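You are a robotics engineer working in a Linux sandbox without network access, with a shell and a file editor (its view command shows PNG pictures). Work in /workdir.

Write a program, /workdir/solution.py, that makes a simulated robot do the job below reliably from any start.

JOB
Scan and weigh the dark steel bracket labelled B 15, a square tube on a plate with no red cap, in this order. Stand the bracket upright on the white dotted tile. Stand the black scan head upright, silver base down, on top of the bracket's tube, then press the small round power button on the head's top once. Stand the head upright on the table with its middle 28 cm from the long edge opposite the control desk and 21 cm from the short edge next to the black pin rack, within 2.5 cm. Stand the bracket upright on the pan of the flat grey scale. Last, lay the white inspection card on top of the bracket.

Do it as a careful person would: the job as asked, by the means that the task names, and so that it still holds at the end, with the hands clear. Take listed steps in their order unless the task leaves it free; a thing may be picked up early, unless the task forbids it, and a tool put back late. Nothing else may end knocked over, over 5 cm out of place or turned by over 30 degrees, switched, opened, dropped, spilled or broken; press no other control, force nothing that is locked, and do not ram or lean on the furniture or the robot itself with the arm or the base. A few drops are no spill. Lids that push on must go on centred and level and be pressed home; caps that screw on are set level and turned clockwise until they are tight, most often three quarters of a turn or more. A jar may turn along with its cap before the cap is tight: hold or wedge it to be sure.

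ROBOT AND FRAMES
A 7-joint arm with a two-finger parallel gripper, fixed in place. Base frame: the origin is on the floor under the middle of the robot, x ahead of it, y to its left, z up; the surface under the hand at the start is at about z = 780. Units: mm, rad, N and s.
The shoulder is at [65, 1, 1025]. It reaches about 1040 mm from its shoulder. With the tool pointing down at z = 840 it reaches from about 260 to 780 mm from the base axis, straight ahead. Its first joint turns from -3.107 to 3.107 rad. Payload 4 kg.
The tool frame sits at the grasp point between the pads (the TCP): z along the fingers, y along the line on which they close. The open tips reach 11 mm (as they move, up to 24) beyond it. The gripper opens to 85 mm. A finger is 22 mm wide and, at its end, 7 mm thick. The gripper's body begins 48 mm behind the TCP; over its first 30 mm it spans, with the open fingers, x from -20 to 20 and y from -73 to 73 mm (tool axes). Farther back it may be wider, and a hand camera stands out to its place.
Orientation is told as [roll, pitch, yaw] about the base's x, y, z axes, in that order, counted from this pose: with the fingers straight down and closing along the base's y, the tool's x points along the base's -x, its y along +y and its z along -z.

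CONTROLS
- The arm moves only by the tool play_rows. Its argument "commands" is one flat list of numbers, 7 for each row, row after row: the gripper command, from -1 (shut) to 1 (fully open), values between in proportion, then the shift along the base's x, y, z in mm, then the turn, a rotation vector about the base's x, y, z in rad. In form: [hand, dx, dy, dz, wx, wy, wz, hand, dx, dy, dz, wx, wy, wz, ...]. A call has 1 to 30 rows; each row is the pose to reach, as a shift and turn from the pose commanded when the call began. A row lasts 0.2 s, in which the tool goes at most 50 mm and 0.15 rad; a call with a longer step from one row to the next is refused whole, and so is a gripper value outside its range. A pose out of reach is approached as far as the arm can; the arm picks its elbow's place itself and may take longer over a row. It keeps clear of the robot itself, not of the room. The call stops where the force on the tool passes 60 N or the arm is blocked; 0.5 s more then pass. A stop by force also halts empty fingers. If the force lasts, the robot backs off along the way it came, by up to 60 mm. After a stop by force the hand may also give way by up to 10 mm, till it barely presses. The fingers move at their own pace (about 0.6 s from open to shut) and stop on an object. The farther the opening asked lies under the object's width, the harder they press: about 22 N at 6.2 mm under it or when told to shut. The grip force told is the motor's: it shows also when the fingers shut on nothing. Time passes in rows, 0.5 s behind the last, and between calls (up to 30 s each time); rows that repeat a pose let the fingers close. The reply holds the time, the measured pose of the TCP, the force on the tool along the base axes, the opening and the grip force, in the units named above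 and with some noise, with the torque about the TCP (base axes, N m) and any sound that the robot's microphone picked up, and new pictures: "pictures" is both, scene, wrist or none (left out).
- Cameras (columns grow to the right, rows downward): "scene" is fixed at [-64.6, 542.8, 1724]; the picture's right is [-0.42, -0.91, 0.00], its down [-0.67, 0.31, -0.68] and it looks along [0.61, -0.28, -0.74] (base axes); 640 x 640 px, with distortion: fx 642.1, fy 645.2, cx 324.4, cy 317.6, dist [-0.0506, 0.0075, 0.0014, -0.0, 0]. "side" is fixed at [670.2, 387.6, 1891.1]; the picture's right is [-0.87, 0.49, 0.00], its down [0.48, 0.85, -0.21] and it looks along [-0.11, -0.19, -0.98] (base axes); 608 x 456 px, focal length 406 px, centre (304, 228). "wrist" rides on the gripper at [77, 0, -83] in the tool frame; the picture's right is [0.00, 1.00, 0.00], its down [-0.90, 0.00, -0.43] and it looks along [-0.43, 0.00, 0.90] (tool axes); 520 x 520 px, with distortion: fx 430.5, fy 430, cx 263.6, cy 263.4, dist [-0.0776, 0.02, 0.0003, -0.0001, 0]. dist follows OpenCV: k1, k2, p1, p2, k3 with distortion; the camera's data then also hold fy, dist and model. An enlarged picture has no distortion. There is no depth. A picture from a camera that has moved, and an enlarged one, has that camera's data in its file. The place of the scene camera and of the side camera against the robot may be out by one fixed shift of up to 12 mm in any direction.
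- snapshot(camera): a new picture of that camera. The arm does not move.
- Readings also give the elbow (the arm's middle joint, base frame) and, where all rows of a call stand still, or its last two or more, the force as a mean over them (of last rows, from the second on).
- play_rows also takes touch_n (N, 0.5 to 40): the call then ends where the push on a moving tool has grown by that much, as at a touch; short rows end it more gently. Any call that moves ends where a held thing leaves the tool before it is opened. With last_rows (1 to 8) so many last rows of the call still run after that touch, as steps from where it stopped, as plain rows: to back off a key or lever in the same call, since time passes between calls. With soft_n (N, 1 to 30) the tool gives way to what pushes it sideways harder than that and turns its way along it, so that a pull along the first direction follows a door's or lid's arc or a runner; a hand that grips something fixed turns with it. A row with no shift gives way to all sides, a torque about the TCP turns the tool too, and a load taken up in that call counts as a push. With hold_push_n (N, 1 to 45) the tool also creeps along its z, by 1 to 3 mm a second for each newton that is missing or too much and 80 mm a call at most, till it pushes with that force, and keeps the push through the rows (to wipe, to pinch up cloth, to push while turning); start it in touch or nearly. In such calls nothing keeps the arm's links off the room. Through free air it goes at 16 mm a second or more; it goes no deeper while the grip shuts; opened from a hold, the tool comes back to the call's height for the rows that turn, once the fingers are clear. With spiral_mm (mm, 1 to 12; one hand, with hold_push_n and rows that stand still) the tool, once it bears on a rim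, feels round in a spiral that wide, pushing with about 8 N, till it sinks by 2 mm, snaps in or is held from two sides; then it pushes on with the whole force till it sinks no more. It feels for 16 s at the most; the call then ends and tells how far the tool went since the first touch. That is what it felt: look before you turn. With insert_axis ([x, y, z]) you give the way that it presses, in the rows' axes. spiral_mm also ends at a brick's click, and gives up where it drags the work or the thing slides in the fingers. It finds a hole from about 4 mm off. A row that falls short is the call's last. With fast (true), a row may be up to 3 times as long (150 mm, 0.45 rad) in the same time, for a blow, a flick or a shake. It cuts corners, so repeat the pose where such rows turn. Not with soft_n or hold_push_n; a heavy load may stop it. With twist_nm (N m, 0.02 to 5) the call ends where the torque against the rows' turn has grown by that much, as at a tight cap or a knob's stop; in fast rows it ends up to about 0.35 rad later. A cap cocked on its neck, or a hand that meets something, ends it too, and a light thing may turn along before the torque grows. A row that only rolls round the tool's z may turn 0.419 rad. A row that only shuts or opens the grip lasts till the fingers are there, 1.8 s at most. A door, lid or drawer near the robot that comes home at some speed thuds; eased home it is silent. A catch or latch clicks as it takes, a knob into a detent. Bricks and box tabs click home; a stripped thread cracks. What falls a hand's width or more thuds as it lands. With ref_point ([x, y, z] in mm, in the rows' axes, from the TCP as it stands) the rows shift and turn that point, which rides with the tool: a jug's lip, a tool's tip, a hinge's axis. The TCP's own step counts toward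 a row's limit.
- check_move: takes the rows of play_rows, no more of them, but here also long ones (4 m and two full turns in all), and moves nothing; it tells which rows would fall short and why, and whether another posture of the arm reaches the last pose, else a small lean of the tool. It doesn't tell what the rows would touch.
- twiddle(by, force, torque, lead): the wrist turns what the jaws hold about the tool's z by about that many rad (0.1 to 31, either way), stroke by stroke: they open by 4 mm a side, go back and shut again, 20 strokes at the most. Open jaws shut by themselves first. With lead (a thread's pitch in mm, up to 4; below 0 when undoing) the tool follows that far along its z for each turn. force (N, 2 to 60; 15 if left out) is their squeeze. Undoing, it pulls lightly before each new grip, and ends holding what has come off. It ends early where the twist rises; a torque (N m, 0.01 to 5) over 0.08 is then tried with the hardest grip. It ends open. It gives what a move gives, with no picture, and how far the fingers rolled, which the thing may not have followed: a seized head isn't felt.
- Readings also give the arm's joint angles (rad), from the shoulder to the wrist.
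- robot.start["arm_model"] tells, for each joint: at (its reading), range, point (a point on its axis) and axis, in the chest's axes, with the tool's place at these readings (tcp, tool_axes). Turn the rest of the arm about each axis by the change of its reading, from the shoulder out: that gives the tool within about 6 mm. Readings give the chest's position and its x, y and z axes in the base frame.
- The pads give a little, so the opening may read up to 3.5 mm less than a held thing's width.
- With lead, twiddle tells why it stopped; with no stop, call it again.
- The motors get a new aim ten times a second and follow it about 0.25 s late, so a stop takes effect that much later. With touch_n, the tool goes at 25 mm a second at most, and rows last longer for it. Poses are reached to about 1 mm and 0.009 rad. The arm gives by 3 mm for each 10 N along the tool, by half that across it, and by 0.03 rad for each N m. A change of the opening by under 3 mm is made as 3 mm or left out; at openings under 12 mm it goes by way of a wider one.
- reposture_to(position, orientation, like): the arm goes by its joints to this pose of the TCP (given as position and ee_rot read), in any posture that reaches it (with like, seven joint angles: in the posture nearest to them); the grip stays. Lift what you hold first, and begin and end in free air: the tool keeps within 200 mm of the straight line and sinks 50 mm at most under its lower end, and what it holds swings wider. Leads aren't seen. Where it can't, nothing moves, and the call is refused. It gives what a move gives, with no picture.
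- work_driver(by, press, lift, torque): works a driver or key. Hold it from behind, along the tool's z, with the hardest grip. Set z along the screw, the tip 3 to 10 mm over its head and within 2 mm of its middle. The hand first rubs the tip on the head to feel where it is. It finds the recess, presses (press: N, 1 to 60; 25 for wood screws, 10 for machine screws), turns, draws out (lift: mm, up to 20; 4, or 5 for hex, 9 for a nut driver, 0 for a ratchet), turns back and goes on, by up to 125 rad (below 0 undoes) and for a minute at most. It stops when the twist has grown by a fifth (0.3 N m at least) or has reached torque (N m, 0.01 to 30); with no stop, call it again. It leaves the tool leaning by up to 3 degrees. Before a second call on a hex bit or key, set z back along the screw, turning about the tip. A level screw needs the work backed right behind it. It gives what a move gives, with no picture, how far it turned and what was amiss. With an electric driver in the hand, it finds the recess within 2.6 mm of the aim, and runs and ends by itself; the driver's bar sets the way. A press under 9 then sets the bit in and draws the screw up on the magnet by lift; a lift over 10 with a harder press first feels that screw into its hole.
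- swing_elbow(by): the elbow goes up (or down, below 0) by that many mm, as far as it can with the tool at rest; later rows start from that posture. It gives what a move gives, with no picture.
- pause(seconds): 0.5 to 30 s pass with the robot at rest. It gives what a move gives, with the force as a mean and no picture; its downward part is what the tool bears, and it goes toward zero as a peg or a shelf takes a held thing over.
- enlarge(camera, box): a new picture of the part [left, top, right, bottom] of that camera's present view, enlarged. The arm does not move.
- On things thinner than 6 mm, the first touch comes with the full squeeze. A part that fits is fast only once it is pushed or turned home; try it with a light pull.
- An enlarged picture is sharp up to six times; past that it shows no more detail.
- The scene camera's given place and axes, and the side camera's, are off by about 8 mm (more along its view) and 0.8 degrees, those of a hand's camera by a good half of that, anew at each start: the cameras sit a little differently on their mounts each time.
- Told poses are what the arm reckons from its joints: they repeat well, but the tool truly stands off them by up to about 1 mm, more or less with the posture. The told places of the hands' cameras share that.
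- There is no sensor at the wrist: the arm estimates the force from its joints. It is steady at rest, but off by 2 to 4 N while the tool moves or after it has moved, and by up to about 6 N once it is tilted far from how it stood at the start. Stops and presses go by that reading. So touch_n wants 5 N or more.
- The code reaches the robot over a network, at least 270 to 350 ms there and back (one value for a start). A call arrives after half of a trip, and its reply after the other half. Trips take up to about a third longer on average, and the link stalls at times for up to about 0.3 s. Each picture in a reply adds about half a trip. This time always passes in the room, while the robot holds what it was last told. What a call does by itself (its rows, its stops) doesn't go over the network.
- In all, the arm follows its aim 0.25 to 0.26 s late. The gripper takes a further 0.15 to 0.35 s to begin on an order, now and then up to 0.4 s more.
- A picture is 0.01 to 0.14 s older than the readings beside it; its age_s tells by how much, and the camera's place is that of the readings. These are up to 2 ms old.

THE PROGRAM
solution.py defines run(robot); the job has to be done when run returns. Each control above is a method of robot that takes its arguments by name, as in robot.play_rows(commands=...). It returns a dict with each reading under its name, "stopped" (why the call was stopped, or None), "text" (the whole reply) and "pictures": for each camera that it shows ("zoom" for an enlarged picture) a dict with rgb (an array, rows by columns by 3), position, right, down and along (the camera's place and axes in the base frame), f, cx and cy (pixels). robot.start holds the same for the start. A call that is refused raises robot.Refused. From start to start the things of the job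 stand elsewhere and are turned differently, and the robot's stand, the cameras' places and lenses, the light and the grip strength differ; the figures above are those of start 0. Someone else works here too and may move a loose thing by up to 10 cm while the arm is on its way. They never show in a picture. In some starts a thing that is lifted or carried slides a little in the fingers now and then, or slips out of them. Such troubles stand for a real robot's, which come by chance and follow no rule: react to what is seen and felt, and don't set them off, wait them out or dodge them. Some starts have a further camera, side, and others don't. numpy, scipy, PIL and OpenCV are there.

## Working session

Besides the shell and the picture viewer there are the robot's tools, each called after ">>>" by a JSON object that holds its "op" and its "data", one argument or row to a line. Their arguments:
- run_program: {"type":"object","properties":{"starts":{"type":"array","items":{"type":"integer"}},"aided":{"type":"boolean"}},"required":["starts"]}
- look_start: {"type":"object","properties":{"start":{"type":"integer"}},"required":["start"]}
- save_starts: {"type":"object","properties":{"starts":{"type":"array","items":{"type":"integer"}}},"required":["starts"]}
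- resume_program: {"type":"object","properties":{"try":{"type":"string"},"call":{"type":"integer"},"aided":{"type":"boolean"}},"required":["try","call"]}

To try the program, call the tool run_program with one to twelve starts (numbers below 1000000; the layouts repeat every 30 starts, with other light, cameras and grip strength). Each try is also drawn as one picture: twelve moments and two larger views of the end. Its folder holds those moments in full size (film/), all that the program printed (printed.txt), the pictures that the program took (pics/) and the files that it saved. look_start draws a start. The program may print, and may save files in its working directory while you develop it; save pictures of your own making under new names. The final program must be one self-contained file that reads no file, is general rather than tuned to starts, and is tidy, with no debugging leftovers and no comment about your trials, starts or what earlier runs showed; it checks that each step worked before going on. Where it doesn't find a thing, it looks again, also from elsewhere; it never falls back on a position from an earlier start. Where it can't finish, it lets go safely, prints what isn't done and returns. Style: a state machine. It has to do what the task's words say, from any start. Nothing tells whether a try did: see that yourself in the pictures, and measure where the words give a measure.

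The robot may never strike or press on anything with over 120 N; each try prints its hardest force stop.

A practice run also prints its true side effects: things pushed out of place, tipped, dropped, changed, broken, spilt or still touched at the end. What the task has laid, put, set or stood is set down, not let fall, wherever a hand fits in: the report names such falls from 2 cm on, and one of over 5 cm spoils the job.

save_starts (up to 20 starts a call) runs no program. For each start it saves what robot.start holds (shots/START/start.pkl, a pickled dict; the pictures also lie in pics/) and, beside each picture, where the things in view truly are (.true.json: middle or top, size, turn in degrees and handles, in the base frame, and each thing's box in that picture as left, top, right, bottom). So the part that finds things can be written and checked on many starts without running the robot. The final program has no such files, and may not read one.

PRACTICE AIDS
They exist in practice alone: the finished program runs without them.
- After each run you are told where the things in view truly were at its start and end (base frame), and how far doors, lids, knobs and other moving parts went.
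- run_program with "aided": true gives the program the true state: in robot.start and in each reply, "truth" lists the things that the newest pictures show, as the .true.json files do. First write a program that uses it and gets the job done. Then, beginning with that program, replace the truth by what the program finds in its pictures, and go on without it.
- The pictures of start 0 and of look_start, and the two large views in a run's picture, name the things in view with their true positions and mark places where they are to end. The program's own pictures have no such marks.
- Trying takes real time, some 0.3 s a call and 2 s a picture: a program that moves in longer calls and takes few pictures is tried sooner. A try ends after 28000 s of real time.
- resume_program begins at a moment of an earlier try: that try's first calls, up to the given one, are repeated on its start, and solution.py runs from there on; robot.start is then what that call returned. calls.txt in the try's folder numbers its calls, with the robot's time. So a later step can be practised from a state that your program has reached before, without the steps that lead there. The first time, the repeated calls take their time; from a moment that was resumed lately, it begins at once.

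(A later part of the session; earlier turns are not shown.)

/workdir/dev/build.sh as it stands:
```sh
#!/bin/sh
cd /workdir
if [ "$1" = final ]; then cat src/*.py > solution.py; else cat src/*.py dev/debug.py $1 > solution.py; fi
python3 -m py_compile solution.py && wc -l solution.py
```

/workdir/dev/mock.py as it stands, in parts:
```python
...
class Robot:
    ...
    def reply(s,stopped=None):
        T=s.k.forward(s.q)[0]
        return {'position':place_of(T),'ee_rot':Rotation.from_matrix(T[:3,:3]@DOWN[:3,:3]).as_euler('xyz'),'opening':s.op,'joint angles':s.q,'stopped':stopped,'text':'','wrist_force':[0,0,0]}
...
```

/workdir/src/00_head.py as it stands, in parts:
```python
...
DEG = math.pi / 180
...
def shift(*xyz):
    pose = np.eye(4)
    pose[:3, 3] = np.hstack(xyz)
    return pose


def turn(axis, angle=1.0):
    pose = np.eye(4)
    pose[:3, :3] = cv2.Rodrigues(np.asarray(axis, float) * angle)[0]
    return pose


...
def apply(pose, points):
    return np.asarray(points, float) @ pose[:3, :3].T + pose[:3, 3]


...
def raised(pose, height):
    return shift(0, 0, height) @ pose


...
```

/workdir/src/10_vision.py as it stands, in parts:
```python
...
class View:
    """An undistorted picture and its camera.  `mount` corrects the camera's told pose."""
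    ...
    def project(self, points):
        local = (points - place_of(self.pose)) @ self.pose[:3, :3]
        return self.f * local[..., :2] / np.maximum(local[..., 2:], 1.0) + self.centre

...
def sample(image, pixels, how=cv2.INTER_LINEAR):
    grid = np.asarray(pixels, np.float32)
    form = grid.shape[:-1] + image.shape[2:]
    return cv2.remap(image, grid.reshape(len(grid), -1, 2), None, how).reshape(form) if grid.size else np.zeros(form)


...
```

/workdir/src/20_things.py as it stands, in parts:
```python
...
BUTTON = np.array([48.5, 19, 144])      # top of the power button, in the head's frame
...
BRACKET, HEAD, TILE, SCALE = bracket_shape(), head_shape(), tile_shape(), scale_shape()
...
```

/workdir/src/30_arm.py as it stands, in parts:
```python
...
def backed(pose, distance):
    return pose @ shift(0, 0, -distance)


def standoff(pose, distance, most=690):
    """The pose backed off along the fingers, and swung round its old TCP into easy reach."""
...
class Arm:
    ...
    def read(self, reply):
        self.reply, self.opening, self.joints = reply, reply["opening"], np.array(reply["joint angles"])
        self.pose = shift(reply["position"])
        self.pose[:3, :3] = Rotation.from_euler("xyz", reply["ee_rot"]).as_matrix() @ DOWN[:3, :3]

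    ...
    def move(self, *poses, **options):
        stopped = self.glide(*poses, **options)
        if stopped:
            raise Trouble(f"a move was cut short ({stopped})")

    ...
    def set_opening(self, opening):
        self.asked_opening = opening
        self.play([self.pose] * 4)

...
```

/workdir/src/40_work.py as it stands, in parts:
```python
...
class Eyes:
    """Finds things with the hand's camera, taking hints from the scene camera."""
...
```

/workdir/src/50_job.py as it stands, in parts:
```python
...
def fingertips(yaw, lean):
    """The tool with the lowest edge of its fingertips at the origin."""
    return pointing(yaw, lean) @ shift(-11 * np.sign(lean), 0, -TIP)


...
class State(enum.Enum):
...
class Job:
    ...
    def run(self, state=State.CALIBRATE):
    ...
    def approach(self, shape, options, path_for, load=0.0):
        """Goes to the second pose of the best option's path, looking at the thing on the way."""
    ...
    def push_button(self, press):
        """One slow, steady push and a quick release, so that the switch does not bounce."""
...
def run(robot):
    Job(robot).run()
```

>>> {"op": "run_program", "data": {
  "starts": [7707,7702,1213,1216,7706,17,2,99,110,4501],
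  "aided": false
}}

```text
start 7707: the program ran to its end; ended at 546 s after 261 calls; force stops 0; side effects: none; picture: runs/045_start7707/film.png
truly, at the start (base frame, mm): welded bracket middle [610.0, -125.0, 815.0], turned 25.0 degrees; calibration tile middle [543.0, 189.0, 788.0], turned -178.0 degrees; black scan head middle [818.0, 42.0, 868.0], turned -90.0 degrees; scan head power button middle [837.0, -6.0, 923.0], slid to -0.0 (shut 0.0, open 2.0); welding table top top [715.0, 340.0, 780.0], turned 180.0 degrees; parts scale pan top [696.0, 262.0, 798.0], turned 180.0 degrees; index card middle [560.0, 633.0, 781.0], turned -53.0 degrees
truly, at the end (base frame, mm): welded bracket middle [544.0, 197.0, 831.0], turned 84.0 degrees; calibration tile middle [544.0, 189.0, 788.0], turned -178.0 degrees; black scan head middle [543.0, 193.0, 954.0], turned -90.0 degrees; scan head power button middle [562.0, 145.0, 1009.0], slid to -0.0 (shut 0.0, open 2.0); welding table top top [715.0, 340.0, 780.0], turned 180.0 degrees; parts scale pan top [696.0, 262.0, 798.0], turned 180.0 degrees; index card middle [560.0, 633.0, 781.0], turned -53.0 degrees; pack catch lever middle [543.0, 204.0, 1050.0], turned to 0.0 degrees (shut 0.0, open 90.0); battery pack middle [543.0, 232.0, 1025.0], turned -90.0 degrees
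truly, parts that move: scan head power button slides from 0 (shut) to 2 (open) mm: -0 at the start, -0 to 1.5 on the way, -0 at the end; parts scale tare button slides from 0 (shut) to 2 (open) mm: -0 at the start, -0 to -0 on the way, -0 at the end; pack catch lever turns from 0 (shut) to 90 (open) degrees: 0 at the start, 0 to 0 on the way, 0 at the end; emergency stop button slides from 0 (shut) to 8 (open) mm: 0 at the start, 0 to 0 on the way, 0 at the end; near clamp arm turns from 0 (shut) to 55 (open) degrees: -0.3 at the start, -0.3 to -0.3 on the way, -0.3 at the end; reset button slides from 0 (shut) to 4 (open) mm: -0 at the start, -0 to -0 on the way, -0 at the end; hatch down button slides from 0 (shut) to 4 (open) mm: -0 at the start, -0 to -0 on the way, -0 at the end; hatch up button slides from 0 (shut) to 4 (open) mm: -0 at the start, -0 to -0 on the way, -0 at the end
The job is done.

start 7702: the program ran to its end; ended at 524 s after 243 calls; force stops 0; side effects: none; picture: runs/045_start7702/film.png
truly, at the start (base frame, mm): welded bracket middle [435.0, -26.0, 815.0], turned -26.0 degrees; calibration tile middle [474.0, 317.0, 788.0], turned -125.0 degrees; black scan head middle [640.0, 188.0, 868.0], turned -90.0 degrees; scan head power button middle [659.0, 140.0, 923.0], slid to -0.0 (shut 0.0, open 2.0); welding table top top [665.0, 390.0, 780.0], turned 180.0 degrees; parts scale pan top [700.0, 409.0, 798.0], turned 180.0 degrees; index card middle [518.0, 528.0, 781.0], turned 44.0 degrees
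truly, at the end (base frame, mm): welded bracket middle [482.0, 313.0, 831.0], turned -25.0 degrees; calibration tile middle [475.0, 317.0, 788.0], turned -124.0 degrees; black scan head middle [477.0, 322.0, 954.0], turned -119.0 degrees; scan head power button middle [470.0, 270.0, 1009.0], slid to -0.0 (shut 0.0, open 2.0); welding table top top [665.0, 390.0, 780.0], turned 180.0 degrees; parts scale pan top [700.0, 409.0, 798.0], turned 180.0 degrees; index card middle [518.0, 528.0, 781.0], turned 44.0 degrees; pack catch lever middle [482.0, 331.0, 1050.0], turned to 0.0 degrees (shut 0.0, open 90.0); battery pack middle [495.0, 355.0, 1025.0], turned -119.0 degrees
truly, parts that move: scan head power button slides from 0 (shut) to 2 (open) mm: -0 at the start, -0 to 1.5 on the way, -0 at the end; pack catch lever turns from 0 (shut) to 90 (open) degrees: 0 at the start, 0 to 0 on the way, 0 at the end; parts scale tare button slides from 0 (shut) to 2 (open) mm: -0 at the start, -0 to -0 on the way, -0 at the end; emergency stop button slides from 0 (shut) to 8 (open) mm: 0 at the start, 0 to 0 on the way, 0 at the end; reset button slides from 0 (shut) to 4 (open) mm: -0 at the start, -0 to -0 on the way, -0 at the end; near clamp lever turns from 0 (shut) to 90 (open) degrees: 0 at the start, 0 to 0 on the way, 0 at the end; far clamp lever turns from 0 (shut) to 90 (open) degrees: 0 at the start, 0 to 0 on the way, 0 at the end; near clamp arm turns from 0 (shut) to 55 (open) degrees: -0.3 at the start, -0.3 to -0.3 on the way, -0.3 at the end
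The job is done.

start 1213: the program ran to its end; ended at 559 s after 264 calls; force stops 0; side effects: none; picture: runs/045_start1213/film.png
truly, at the start (base frame, mm): welded bracket middle [347.0, 203.0, 815.0], turned 170.0 degrees; calibration tile middle [510.0, 113.0, 788.0], turned 68.0 degrees; black scan head middle [734.0, -7.0, 868.0], turned -90.0 degrees; scan head power button middle [753.0, -56.0, 923.0], slid to -0.0 (shut 0.0, open 2.0); welding table top top [715.0, 390.0, 780.0], turned -180.0 degrees; parts scale pan top [750.0, 250.0, 798.0], turned -180.0 degrees; index card middle [537.0, 340.0, 781.0], turned 24.0 degrees
truly, at the end (base frame, mm): welded bracket middle [503.0, 114.0, 831.0], turned 171.0 degrees; calibration tile middle [511.0, 113.0, 788.0], turned 68.0 degrees; black scan head middle [512.0, 117.0, 954.0], turned -120.0 degrees; scan head power button middle [505.0, 65.0, 1009.0], slid to -0.0 (shut 0.0, open 2.0); welding table top top [715.0, 390.0, 780.0], turned -180.0 degrees; parts scale pan top [750.0, 250.0, 798.0], turned -180.0 degrees; index card middle [537.0, 340.0, 781.0], turned 24.0 degrees; pack catch lever middle [517.0, 126.0, 1050.0], turned to 0.0 degrees (shut 0.0, open 90.0); battery pack middle [531.0, 150.0, 1025.0], turned -120.0 degrees
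truly, parts that move: scan head power button slides from 0 (shut) to 2 (open) mm: -0 at the start, -0 to 1.5 on the way, -0 at the end; pack catch lever turns from 0 (shut) to 90 (open) degrees: 0 at the start, 0 to 0 on the way, 0 at the end; parts scale tare button slides from 0 (shut) to 2 (open) mm: -0 at the start, -0 to -0 on the way, -0 at the end; near clamp arm turns from 0 (shut) to 55 (open) degrees: -0.3 at the start, -0.3 to -0.3 on the way, -0.3 at the end; emergency stop button slides from 0 (shut) to 8 (open) mm: 0 at the start, 0 to 0 on the way, 0 at the end; reset button slides from 0 (shut) to 4 (open) mm: -0 at the start, -0 to -0 on the way, -0 at the end; far clamp lever turns from 0 (shut) to 90 (open) degrees: 0 at the start, 0 to 0 on the way, 0 at the end
The job is done.

start 1216: the program ran to its end; ended at 543 s after 257 calls; force stops 0; side effects: none; picture: runs/045_start1216/film.png
truly, at the start (base frame, mm): welded bracket middle [323.0, 150.0, 815.0], turned -44.0 degrees; calibration tile middle [391.0, 413.0, 788.0], turned 153.0 degrees; black scan head middle [683.0, 108.0, 868.0], turned -90.0 degrees; scan head power button middle [702.0, 60.0, 923.0], slid to -0.0 (shut 0.0, open 2.0); welding table top top [665.0, 440.0, 780.0], turned 180.0 degrees; parts scale pan top [669.0, 362.0, 798.0], turned 180.0 degrees; index card middle [540.0, 579.0, 781.0], turned -65.0 degrees; pack catch lever middle [683.0, 119.0, 964.0], turned to 0.0 degrees (shut 0.0, open 90.0); battery pack middle [683.0, 146.0, 939.0], turned -90.0 degrees
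truly, at the end (base frame, mm): welded bracket middle [397.0, 408.0, 831.0], turned -55.0 degrees; calibration tile middle [392.0, 413.0, 788.0], turned 153.0 degrees; black scan head middle [386.0, 418.0, 954.0], turned -60.0 degrees; scan head power button middle [426.0, 386.0, 1009.0], slid to -0.0 (shut 0.0, open 2.0); welding table top top [665.0, 440.0, 780.0], turned 180.0 degrees; parts scale pan top [669.0, 362.0, 798.0], turned 180.0 degrees; index card middle [540.0, 579.0, 781.0], turned -65.0 degrees; pack catch lever middle [380.0, 428.0, 1050.0], turned to 0.0 degrees (shut 0.0, open 90.0); battery pack middle [367.0, 451.0, 1025.0], turned -60.0 degrees
truly, parts that move: scan head power button slides from 0 (shut) to 2 (open) mm: -0 at the start, -0 to 1.5 on the way, -0 at the end; pack catch lever turns from 0 (shut) to 90 (open) degrees: 0 at the start, 0 to 0 on the way, 0 at the end; parts scale tare button slides from 0 (shut) to 2 (open) mm: -0 at the start, -0 to -0 on the way, -0 at the end; emergency stop button slides from 0 (shut) to 8 (open) mm: 0 at the start, 0 to 0 on the way, 0 at the end; near clamp arm turns from 0 (shut) to 55 (open) degrees: -0.3 at the start, -0.3 to -0.3 on the way, -0.3 at the end; reset button slides from 0 (shut) to 4 (open) mm: -0 at the start, -0 to -0 on the way, -0 at the end; far clamp lever turns from 0 (shut) to 90 (open) degrees: 0 at the start, 0 to 0 on the way, 0 at the end; near clamp lever turns from 0 (shut) to 90 (open) degrees: 0 at the start, 0 to 0 on the way, 0 at the end
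Could not stand the bracket on the tile: the bracket is not where it was seen.
The job is done.

start 7706: the program ran to its end; ended at 575 s after 262 calls; force stops 0; side effects: none; picture: runs/045_start7706/film.png
truly, at the start (base frame, mm): welded bracket middle [482.0, 89.0, 815.0], turned 35.0 degrees; calibration tile middle [505.0, 537.0, 788.0], turned 110.0 degrees; black scan head middle [762.0, 145.0, 868.0], turned -90.0 degrees; scan head power button middle [781.0, 97.0, 923.0], slid to -0.0 (shut 0.0, open 2.0); welding table top top [715.0, 440.0, 780.0], turned 180.0 degrees; parts scale pan top [750.0, 450.0, 798.0], turned 180.0 degrees; index card middle [507.0, 360.0, 781.0], turned 177.0 degrees
truly, at the end (base frame, mm): welded bracket middle [514.0, 543.0, 831.0], turned 35.0 degrees; calibration tile middle [505.0, 537.0, 788.0], turned 110.0 degrees; black scan head middle [510.0, 548.0, 954.0], turned -121.0 degrees; scan head power button middle [501.0, 496.0, 1009.0], slid to -0.0 (shut 0.0, open 2.0); welding table top top [715.0, 440.0, 780.0], turned 180.0 degrees; parts scale pan top [750.0, 450.0, 798.0], turned 180.0 degrees; index card middle [507.0, 360.0, 781.0], turned 177.0 degrees; pack catch lever middle [516.0, 557.0, 1050.0], turned to 0.0 degrees (shut 0.0, open 90.0); battery pack middle [529.0, 580.0, 1025.0], turned -121.0 degrees
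truly, parts that move: scan head power button slides from 0 (shut) to 2 (open) mm: -0 at the start, -0 to 1.5 on the way, -0 at the end; parts scale tare button slides from 0 (shut) to 2 (open) mm: -0 at the start, -0 to -0 on the way, -0 at the end; pack catch lever turns from 0 (shut) to 90 (open) degrees: 0 at the start, 0 to 0 on the way, 0 at the end; emergency stop button slides from 0 (shut) to 8 (open) mm: 0 at the start, 0 to 0 on the way, 0 at the end; reset button slides from 0 (shut) to 4 (open) mm: -0 at the start, -0 to -0 on the way, -0 at the end; near clamp arm turns from 0 (shut) to 55 (open) degrees: -0.3 at the start, -0.3 to -0.3 on the way, -0.3 at the end; hatch down button slides from 0 (shut) to 4 (open) mm: -0 at the start, -0 to -0 on the way, -0 at the end; near clamp lever turns from 0 (shut) to 90 (open) degrees: 0 at the start, 0 to 0 on the way, 0 at the end

start 17: the program ran to its end; ended at 527 s after 247 calls; force stops 0; side effects: none; picture: runs/045_start17/film.png
truly, at the start (base frame, mm): welded bracket middle [366.0, 29.0, 815.0], turned -107.0 degrees; calibration tile middle [378.0, 245.0, 788.0], turned -93.0 degrees; black scan head middle [679.0, 5.0, 868.0], turned -90.0 degrees; scan head power button middle [698.0, -43.0, 923.0], slid to -0.0 (shut 0.0, open 2.0); welding table top top [615.0, 340.0, 780.0], turned -180.0 degrees; parts scale pan top [546.0, 262.0, 798.0], turned -180.0 degrees; index card middle [451.0, 500.0, 781.0], turned 99.0 degrees; pack catch lever middle [679.0, 16.0, 964.0], turned to 0.0 degrees (shut 0.0, open 90.0); battery pack middle [679.0, 43.0, 939.0], turned -90.0 degrees
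truly, at the end (base frame, mm): welded bracket middle [381.0, 237.0, 831.0], turned -77.0 degrees; calibration tile middle [379.0, 245.0, 788.0], turned -93.0 degrees; black scan head middle [379.0, 249.0, 954.0], turned -90.0 degrees; scan head power button middle [398.0, 201.0, 1009.0], slid to -0.0 (shut 0.0, open 2.0); welding table top top [615.0, 340.0, 780.0], turned -180.0 degrees; parts scale pan top [546.0, 262.0, 798.0], turned -180.0 degrees; index card middle [451.0, 500.0, 781.0], turned 99.0 degrees; pack catch lever middle [379.0, 260.0, 1050.0], turned to 0.0 degrees (shut 0.0, open 90.0); battery pack middle [379.0, 287.0, 1025.0], turned -90.0 degrees
truly, parts that move: scan head power button slides from 0 (shut) to 2 (open) mm: -0 at the start, -0 to 1.5 on the way, -0 at the end; pack catch lever turns from 0 (shut) to 90 (open) degrees: 0 at the start, 0 to 0 on the way, 0 at the end; parts scale tare button slides from 0 (shut) to 2 (open) mm: -0 at the start, -0 to -0 on the way, -0 at the end; emergency stop button slides from 0 (shut) to 8 (open) mm: 0 at the start, 0 to 0 on the way, 0 at the end; near clamp arm turns from 0 (shut) to 55 (open) degrees: -0.3 at the start, -0.3 to -0.3 on the way, -0.3 at the end; reset button slides from 0 (shut) to 4 (open) mm: -0 at the start, -0 to -0 on the way, -0 at the end; hatch down button slides from 0 (shut) to 4 (open) mm: -0 at the start, -0 to -0 on the way, -0 at the end; hatch up button slides from 0 (shut) to 4 (open) mm: -0 at the start, -0 to -0 on the way, -0 at the end
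The job is done.

start 2: the program ran to its end; ended at 584 s after 278 calls; force stops 0; side effects: none; picture: runs/045_start2/film.png
truly, at the start (base frame, mm): welded bracket middle [305.0, 55.0, 815.0], turned 114.0 degrees; calibration tile middle [521.0, 180.0, 788.0], turned 94.0 degrees; black scan head middle [716.0, -22.0, 868.0], turned -90.0 degrees; scan head power button middle [735.0, -70.0, 923.0], slid to -0.0 (shut 0.0, open 2.0); welding table top top [665.0, 340.0, 780.0], turned 180.0 degrees; parts scale pan top [700.0, 186.0, 798.0], turned 180.0 degrees; index card middle [562.0, 502.0, 781.0], turned 144.0 degrees; pack catch lever middle [716.0, -11.0, 964.0], turned to 0.0 degrees (shut 0.0, open 90.0); battery pack middle [716.0, 16.0, 939.0], turned -90.0 degrees
truly, at the end (base frame, mm): welded bracket middle [515.0, 180.0, 831.0], turned 175.0 degrees; calibration tile middle [522.0, 180.0, 788.0], turned 94.0 degrees; black scan head middle [522.0, 181.0, 954.0], turned -89.0 degrees; scan head power button middle [542.0, 133.0, 1009.0], slid to -0.0 (shut 0.0, open 2.0); welding table top top [665.0, 340.0, 780.0], turned 180.0 degrees; parts scale pan top [700.0, 186.0, 798.0], turned 180.0 degrees; index card middle [562.0, 502.0, 781.0], turned 144.0 degrees; pack catch lever middle [522.0, 192.0, 1050.0], turned to 0.0 degrees (shut 0.0, open 90.0); battery pack middle [522.0, 219.0, 1025.0], turned -89.0 degrees
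truly, parts that move: scan head power button slides from 0 (shut) to 2 (open) mm: -0 at the start, -0 to 1.5 on the way, -0 at the end; pack catch lever turns from 0 (shut) to 90 (open) degrees: 0 at the start, 0 to 0 on the way, 0 at the end; parts scale tare button slides from 0 (shut) to 2 (open) mm: -0 at the start, -0 to -0 on the way, -0 at the end; emergency stop button slides from 0 (shut) to 8 (open) mm: 0 at the start, 0 to 0 on the way, 0 at the end; near clamp arm turns from 0 (shut) to 55 (open) degrees: -0.3 at the start, -0.3 to -0.3 on the way, -0.3 at the end; reset button slides from 0 (shut) to 4 (open) mm: -0 at the start, -0 to -0 on the way, -0 at the end; far clamp lever turns from 0 (shut) to 90 (open) degrees: 0 at the start, 0 to 0 on the way, 0 at the end; near clamp lever turns from 0 (shut) to 90 (open) degrees: 0 at the start, 0 to 0 on the way, 0 at the end

start 99: the program ran to its end; ended at 527 s after 245 calls; force stops 0; side effects: none; picture: runs/045_start99/film.png
truly, at the start (base frame, mm): welded bracket middle [349.0, -174.0, 815.0], turned -166.0 degrees; calibration tile middle [439.0, 423.0, 788.0], turned 105.0 degrees; black scan head middle [662.0, 10.0, 868.0], turned -90.0 degrees; scan head power button middle [681.0, -38.0, 923.0], slid to -0.0 (shut 0.0, open 2.0); welding table top top [665.0, 390.0, 780.0], turned 180.0 degrees; parts scale pan top [700.0, 230.0, 798.0], turned 180.0 degrees; index card middle [543.0, 603.0, 781.0], turned 113.0 degrees; pack catch lever middle [662.0, 21.0, 964.0], turned to 0.0 degrees (shut 0.0, open 90.0); battery pack middle [662.0, 48.0, 939.0], turned -90.0 degrees
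truly, at the end (base frame, mm): welded bracket middle [431.0, 421.0, 831.0], turned -166.0 degrees; calibration tile middle [439.0, 423.0, 788.0], turned 105.0 degrees; black scan head middle [436.0, 427.0, 954.0], turned -60.0 degrees; scan head power button middle [477.0, 394.0, 1009.0], slid to -0.0 (shut 0.0, open 2.0); welding table top top [665.0, 390.0, 780.0], turned 180.0 degrees; parts scale pan top [700.0, 230.0, 798.0], turned 180.0 degrees; index card middle [543.0, 603.0, 781.0], turned 113.0 degrees; pack catch lever middle [431.0, 436.0, 1050.0], turned to 0.0 degrees (shut 0.0, open 90.0); battery pack middle [417.0, 460.0, 1025.0], turned -60.0 degrees
truly, parts that move: scan head power button slides from 0 (shut) to 2 (open) mm: -0 at the start, -0 to 1.5 on the way, -0 at the end; pack catch lever turns from 0 (shut) to 90 (open) degrees: 0 at the start, 0 to 0 on the way, 0 at the end; parts scale tare button slides from 0 (shut) to 2 (open) mm: -0 at the start, -0 to -0 on the way, -0 at the end; emergency stop button slides from 0 (shut) to 8 (open) mm: 0 at the start, 0 to 0 on the way, 0 at the end; near clamp arm turns from 0 (shut) to 55 (open) degrees: -0.3 at the start, -0.3 to -0.3 on the way, -0.3 at the end; reset button slides from 0 (shut) to 4 (open) mm: -0 at the start, -0 to -0 on the way, -0 at the end; near clamp lever turns from 0 (shut) to 90 (open) degrees: 0 at the start, 0 to 0 on the way, 0 at the end; far clamp lever turns from 0 (shut) to 90 (open) degrees: 0 at the start, 0 to 0 on the way, 0 at the end
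The job is done.

start 110: the program ran to its end; ended at 558 s after 263 calls; force stops 0; side effects: none; picture: runs/045_start110/film.png
truly, at the start (base frame, mm): welded bracket middle [504.0, 135.0, 815.0], turned 19.0 degrees; calibration tile middle [508.0, 439.0, 788.0], turned -115.0 degrees; black scan head middle [773.0, -10.0, 868.0], turned -90.0 degrees; scan head power button middle [792.0, -58.0, 923.0], slid to -0.0 (shut 0.0, open 2.0); welding table top top [715.0, 340.0, 780.0], turned 180.0 degrees; parts scale pan top [698.0, 262.0, 798.0], turned 180.0 degrees; index card middle [566.0, 563.0, 781.0], turned 8.0 degrees
truly, at the end (base frame, mm): welded bracket middle [516.0, 443.0, 831.0], turned 18.0 degrees; calibration tile middle [508.0, 439.0, 788.0], turned -115.0 degrees; black scan head middle [505.0, 446.0, 954.0], turned -90.0 degrees; scan head power button middle [524.0, 397.0, 1009.0], slid to -0.0 (shut 0.0, open 2.0); welding table top top [715.0, 340.0, 780.0], turned 180.0 degrees; parts scale pan top [698.0, 262.0, 798.0], turned 180.0 degrees; index card middle [566.0, 563.0, 781.0], turned 8.0 degrees; pack catch lever middle [505.0, 457.0, 1050.0], turned to 0.0 degrees (shut 0.0, open 90.0); battery pack middle [505.0, 484.0, 1025.0], turned -90.0 degrees
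truly, parts that move: scan head power button slides from 0 (shut) to 2 (open) mm: -0 at the start, -0 to 1.5 on the way, -0 at the end; parts scale tare button slides from 0 (shut) to 2 (open) mm: -0 at the start, -0 to -0 on the way, -0 at the end; pack catch lever turns from 0 (shut) to 90 (open) degrees: 0 at the start, 0 to 0 on the way, 0 at the end; emergency stop button slides from 0 (shut) to 8 (open) mm: 0 at the start, 0 to 0 on the way, 0 at the end; reset button slides from 0 (shut) to 4 (open) mm: -0 at the start, -0 to -0 on the way, -0 at the end; hatch down button slides from 0 (shut) to 4 (open) mm: -0 at the start, -0 to -0 on the way, -0 at the end; near clamp arm turns from 0 (shut) to 55 (open) degrees: -0.3 at the start, -0.3 to -0.3 on the way, -0.3 at the end; far clamp lever turns from 0 (shut) to 90 (open) degrees: 0 at the start, 0 to 0 on the way, 0 at the end
The job is done.

start 4501: the program ran to its end; ended at 585 s after 261 calls; force stops 0; side effects: none; picture: runs/045_start4501/film.png
truly, at the start (base frame, mm): welded bracket middle [344.0, 61.0, 815.0], turned -143.0 degrees; calibration tile middle [576.0, 48.0, 788.0], turned -163.0 degrees; black scan head middle [788.0, -83.0, 868.0], turned -90.0 degrees; scan head power button middle [807.0, -131.0, 923.0], slid to -0.0 (shut 0.0, open 2.0); welding table top top [665.0, 190.0, 780.0], turned 180.0 degrees; parts scale pan top [700.0, 242.0, 798.0], turned 180.0 degrees; index card middle [664.0, 489.0, 781.0], turned 32.0 degrees
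truly, at the end (base frame, mm): welded bracket middle [570.0, 44.0, 831.0], turned -143.0 degrees; calibration tile middle [576.0, 48.0, 788.0], turned -163.0 degrees; black scan head middle [579.0, 57.0, 954.0], turned -120.0 degrees; scan head power button middle [571.0, 6.0, 1009.0], slid to -0.0 (shut 0.0, open 2.0); welding table top top [665.0, 190.0, 780.0], turned 180.0 degrees; parts scale pan top [700.0, 242.0, 798.0], turned 180.0 degrees; index card middle [664.0, 489.0, 781.0], turned 32.0 degrees; pack catch lever middle [585.0, 66.0, 1050.0], turned to 0.0 degrees (shut 0.0, open 90.0); battery pack middle [598.0, 90.0, 1025.0], turned -120.0 degrees
truly, parts that move: scan head power button slides from 0 (shut) to 2 (open) mm: -0 at the start, -0 to 1.5 on the way, -0 at the end; pack catch lever turns from 0 (shut) to 90 (open) degrees: 0 at the start, 0 to 0 on the way, 0 at the end; emergency stop button slides from 0 (shut) to 8 (open) mm: 0 at the start, 0 to 0 on the way, 0 at the end; parts scale tare button slides from 0 (shut) to 2 (open) mm: -0 at the start, -0 to -0 on the way, -0 at the end; reset button slides from 0 (shut) to 4 (open) mm: -0 at the start, -0 to -0 on the way, -0 at the end; hatch down button slides from 0 (shut) to 4 (open) mm: -0 at the start, -0 to -0 on the way, -0 at the end; near clamp arm turns from 0 (shut) to 55 (open) degrees: -0.3 at the start, -0.3 to -0.3 on the way, -0.3 at the end; far clamp lever turns from 0 (shut) to 90 (open) degrees: 0 at the start, 0 to 0 on the way, 0 at the end
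The job is done.
```

```bash
cd /workdir; for d in runs/045_*; do python3 - $d <<'E'
import sys,re
d=sys.argv[1]; R=[l.split() for l in open(d+'/res.txt')]
log=open(d+'/log.txt').read()
F=[float(r[2]) for r in R]
print(d[-10:],''.join(r[0] for r in R),'clicks',sum(int(r[1]) for r in R),'F',min(F),max(F),'stops',sum(r[3]=='True' for r in R),re.findall(r'confirm scan head.*',log)[-1],re.findall(r'switched.*',log))
E
done
```

```text
5_start110 11111111111111111111111111111111111111111 clicks 41 F 3.8 7.3 stops 0 confirm scan head 0.42 0.3 ['switched True before True']
_start1213 11111111111111111111111111111111111111111 clicks 41 F 5.4 9.4 stops 0 confirm scan head 0.47 0.3 ['switched True before True']
_start1216 11110110111111111111111111111111111111111 clicks 41 F 7.0 11.6 stops 0 confirm scan head 0.34 2.1 ['switched True before True']
45_start17 11111111111111111111111111111111111111111 clicks 41 F 6.2 11.7 stops 0 confirm scan head 0.53 0.5 ['switched True before True']
045_start2 11111111111111111111011111111111111111111 clicks 41 F 8.2 12.2 stops 0 confirm scan head 0.49 0.4 ['switched False before True']
_start4501 11111111111111111111111111111111111111111 clicks 41 F 1.5 6.0 stops 0 confirm scan head 0.47 0.9 ['switched True before True']
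_start7702 11111111111111111111111111111111111111111 clicks 41 F 7.4 11.7 stops 0 confirm scan head 0.49 0.6 ['switched True before True']
_start7706 11111111111111111111111111101111111111111 clicks 41 F 2.3 6.6 stops 0 confirm scan head 0.5 0.2 ['switched False before True']
_start7707 11111111111111111111111111111111111111111 clicks 41 F 5.8 9.3 stops 0 confirm scan head 0.45 0.6 ['switched True before True']
45_start99 11111111111111111111111111111111111111111 clicks 41 F 6.0 9.7 stops 0 confirm scan head 0.44 0.4 ['switched True before True']
```

```bash
cd /workdir; python3 - <<'E'
import numpy as np
rng=np.random.default_rng(0)
o=np.array([[*rng.normal(0,0.7,2),rng.normal(0,0.3)] for _ in range(41)])
print(o[[4,7,20,27]].round(2))
E
for s in 1216 2 7706; do grep -n "touch_n': 25" runs/045_start$s/log.txt | sed -n '5p;6p;8p;21p;22p;28p' | cut -c1-260; done; grep -A8 -n "confirm scan head" runs/045_start1216/log.txt | tail -9 | cut -c1-250; grep "PLAN" runs/045_start1216/log.txt | tail -1
```

```text
[[-1.63 -0.15 -0.37]
 [ 0.96 -0.47  0.11]
 [-0.31 -0.82  0.52]
 [-0.44 -0.26 -0.33]]
212:   . 107 264s play 15 {'touch_n': 25} p[438.9, 400.6, 1036.0] F[0.5, 0.2, 9.7] T[-0.42, 0.41, 0.18] op 41.2 1.0 q 0.2 0.6 -0.9 1.4 0.3 1.1 -2.1 ['heard: click'] 
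216:   . 111 271s play 15 {'touch_n': 25} p[439.8, 400.6, 1036.0] F[0.8, 0.1, 10.1] T[-0.5, 0.51, 0.24] op 41.6 1.0 q 0.2 0.6 -0.9 1.4 0.3 1.1 -2.0 ['heard: click'] 
224:   . 119 286s play 15 {'touch_n': 25} p[441.6, 401.0, 1036.2] F[1.2, 0.0, 10.2] T[-0.48, 0.57, 0.07] op 41.2 1.2 q 0.2 0.6 -0.9 1.4 0.3 1.1 -2.1 ['heard: click'] 
276:   . 171 383s play 15 {'touch_n': 25} p[440.2, 400.6, 1036.0] F[-1.3, -0.5, 10.8] T[-0.37, 0.05, 0.03] op 41.6 1.6 q 0.2 0.6 -0.9 1.4 0.3 1.1 -2.0 ['heard: click'] 
280:   . 175 391s play 15 {'touch_n': 25} p[439.5, 401.2, 1036.0] F[-1.5, -1.6, 7.8] T[-0.21, 0.12, 0.04] op 41.6 0.8 q 0.2 0.6 -0.9 1.4 0.3 1.1 -2.1 ['heard: click'] 
304:   . 199 435s play 15 {'touch_n': 25} p[439.2, 400.8, 1036.0] F[-0.2, 0.4, 9.2] T[-0.43, 0.37, 0.1] op 41.6 1.1 q 0.2 0.6 -0.9 1.4 0.3 1.1 -2.1 ['heard: click'] 
307:   . 128 310s play 15 {'touch_n': 25} p[560.5, 130.2, 1036.6] F[-0.8, -0.5, 10.1] T[-0.13, 0.49, 0.11] op 40.8 0.6 q -0.1 0.3 -0.4 1.6 0.1 0.9 -2.3 ['heard: click'] 
311:   . 132 317s play 15 {'touch_n': 25} p[561.4, 129.6, 1036.9] F[-1.4, 0.6, 10.5] T[-0.15, 0.39, 0.11] op 41.2 1.2 q -0.1 0.3 -0.4 1.6 0.1 0.9 -2.3 ['heard: click'] 
319:   . 140 332s play 15 {'touch_n': 25} p[563.3, 128.9, 1036.9] F[-1.0, -0.5, 9.3] T[-0.18, 0.47, 0.27] op 40.8 1.0 q -0.1 0.3 -0.4 1.6 0.1 0.9 -2.3 ['heard: click'] 
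371:   . 192 426s play 15 {'touch_n': 25} p[561.8, 128.2, 1037.1] F[-0.3, 0.4, 8.4] T[-0.14, 0.33, 0.04] op 40.8 0.6 q -0.1 0.3 -0.4 1.6 0.1 0.9 -2.3 ['heard: click'] 
375:   . 196 434s play 15 {'touch_n': 25} p[562.0, 129.7, 1036.9] F[-2.1, -0.4, 11.4] T[-0.1, 0.37, 0.22] op 40.8 0.8 q -0.1 0.3 -0.4 1.6 0.1 0.9 -2.3 ['heard: click'] 
399:   . 220 478s play 15 {'touch_n': 25} p[562.3, 129.0, 1036.8] F[-1.0, -0.2, 9.2] T[-0.05, 0.38, 0.25] op 40.8 1.1 q -0.1 0.3 -0.4 1.6 0.1 0.9 -2.3 ['heard: click'] 
234:   . 112 289s play 15 {'touch_n': 25} p[521.8, 500.7, 1036.7] F[0.2, -0.3, 4.5] T[-0.01, 0.3, 0.19] op 40.4 0.8 q 1.0 0.7 0.4 1.0 -0.3 1.2 -2.3 ['heard: click'] 
238:   . 116 297s play 15 {'touch_n': 25} p[523.6, 499.4, 1036.9] F[1.0, 0.5, 6.0] T[-0.14, 0.41, 0.16] op 40.4 0.1 q 1.0 0.7 0.4 1.0 -0.3 1.2 -2.3 ['heard: click'] 
246:   . 124 312s play 15 {'touch_n': 25} p[525.3, 499.5, 1036.8] F[1.9, 1.3, 4.5] T[-0.3, 0.43, 0.22] op 40.4 0.1 q 1.0 0.7 0.4 1.0 -0.3 1.2 -2.3 ['heard: click'] 
298:   . 176 411s play 15 {'touch_n': 25} p[524.4, 499.0, 1036.9] F[-0.3, 2.6, 4.3] T[-0.43, 0.08, 0.1] op 40.4 0.2 q 1.0 0.7 0.3 1.0 -0.3 1.2 -2.3 ['heard: click'] 
302:   . 180 419s play 15 {'touch_n': 25} p[523.4, 500.4, 1036.7] F[0.2, 1.2, 4.9] T[-0.21, 0.33, 0.23] op 40.8 0.7 q 1.0 0.7 0.3 1.0 -0.3 1.2 -2.3 ['heard: click'] 
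326:   . 204 465s play 15 {'touch_n': 25} p[524.0, 499.4, 1036.9] F[0.9, 2.5, 4.6] T[-0.36, 0.32, 0.2] op 40.4 0.0 q 1.0 0.7 0.3 1.0 -0.3 1.2 -2.3 ['heard: click'] 
193:confirm scan head 0.34 2.1
194-   . 89 snapshot {'camera': 'wrist'}
195-   . 90 230s play 8 {'touch_n': 10} p[440.6, 401.4, 1044.0] F[1.5, 1.0, 0.7] T[-0.21, 0.26, 0.17] op 40.3 0.0 q 0.2 0.6 -0.9 1.4 0.3 1.1 -2.0  
196-   . 91 234s play 15 {'touch_n': 25} p[440.9, 401.3, 1036.1] F[0.9, 0.2, 7.0] T[-0.38, 0.28, 0.19] op 41.2 0.1 q 0.2 0.6 -0.9 1.4 0.3 1.1 -2.0 ['heard: click'] 
197-   . 92 235s play 2  p[440.7, 401.4, 1062.0] F[0.3, 1.9, -2.0] T[-0.24, 0.03, -0.01] op 40.3 0.2 q 0.2 0.6 -0.9 1.3 0.3 1.2 -2.0  
198-   . 93 snapshot {'camera': 'wrist'}
199-   . 94 238s play 5 {'touch_n': 10} p[441.1, 400.5, 1043.1] F[1.9, 1.7, 1.6] T[-0.36, 0.17, 0.11] op 40.3 0.1 q 0.2 0.6 -0.9 1.4 0.3 1.1 -2.0  
200-   . 95 242s play 15 {'touch_n': 25} p[440.4, 400.8, 1035.9] F[0.7, 0.6, 9.3] T[-0.42, 0.37, 0.26] op 41.2 0.6 q 0.2 0.6 -0.9 1.4 0.3 1.1 -2.0 ['heard: click'] 
201-   . 96 243s play 2  p[440.7, 401.0, 1061.9] F[0.0, -0.4, -0.2] T[0.12, -0.11, -0.1] op 40.3 0.0 q 0.2 0.6 -0.9 1.3 0.3 1.2 -2.0  
  PLAN 1.6 [0.0] None cpu 0.0
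```

```bash
cd /workdir; cat > dev/press5.py <<'E'


# ---- practice only: the program's own press, many times over, with the hand leaning far over
class Trial(Job):
    def lit(self):
        view = View(self.arm.robot.snapshot(camera='wrist')['pictures']['wrist'], self.eyes.mount)
        patch = np.stack(np.meshgrid(np.arange(-22, 23), np.arange(-8, 9), 0), -1).reshape(-1, 3)
        light = sample(view.grey, view.project(apply(self.where[HEAD], np.array([40, -13, 142]) + patch)))
        return np.percentile(light, 94) - np.percentile(light, 20)

    def press_button(self):
        def pose(yaw, lean, aside):
            return self.where[HEAD] @ shift(BUTTON) @ turn(Z, yaw) @ turn(X, 12 * DEG) @ shift(0, aside, 0) @ backed(fingertips(0, lean * DEG), -2 if aside > 10 else 0)

        def path_for(yaw):
            look, press = self.where[HEAD] @ shift(BUTTON) @ fingertips(yaw, 15 * DEG), pose(yaw, 65, 27)
            return [standoff(look, Eyes.FAR - 40), standoff(look, Eyes.NEAR), raised(press, 35), press]

        options = [(abs(yaw) / 60, yaw * DEG) for yaw in (0, -25, 25, -50, -75)]
        yaw = self.approach(HEAD, lambda: options, path_for)
        rng, out = np.random.default_rng(1), open('res.txt', 'w')
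        for name, lean, opening, aside in (('one65', 65, 40, 27), ('shut65', 65, 0, 7)):
            press = pose(yaw, lean, aside)
            self.arm.move(raised(press, 35), speed=80)
            self.arm.set_opening(opening)
            self.arm.move(raised(press, 24), speed=80)
            values, forces = [self.lit()], []
            feel = self.arm.feel

            def felt(*a, **k):
                r = feel(*a, **k)
                forces.append(self.arm.reply['wrist_force'][2])
                return r
            self.arm.feel = felt
            clicks = 0
            for _ in range(45):
                self.press_depth = 6
                self.push_button(shift(*rng.normal(0, 0.7, 2), rng.normal(0, 0.3)) @ press)
                values.append(self.lit())
                clicks += self.clicked
            self.arm.feel = feel
            print(name, round(yaw / DEG), clicks, min(forces[1::2]), max(forces[1::2]), *np.round(values).astype(int), file=out, flush=True)
        self.arm.move(raised(press, 60))
        return State.DONE


def _run(robot):
    Trial(robot).run()
E
sh dev/build.sh dev/press5.py
```

```text
1623 solution.py
```

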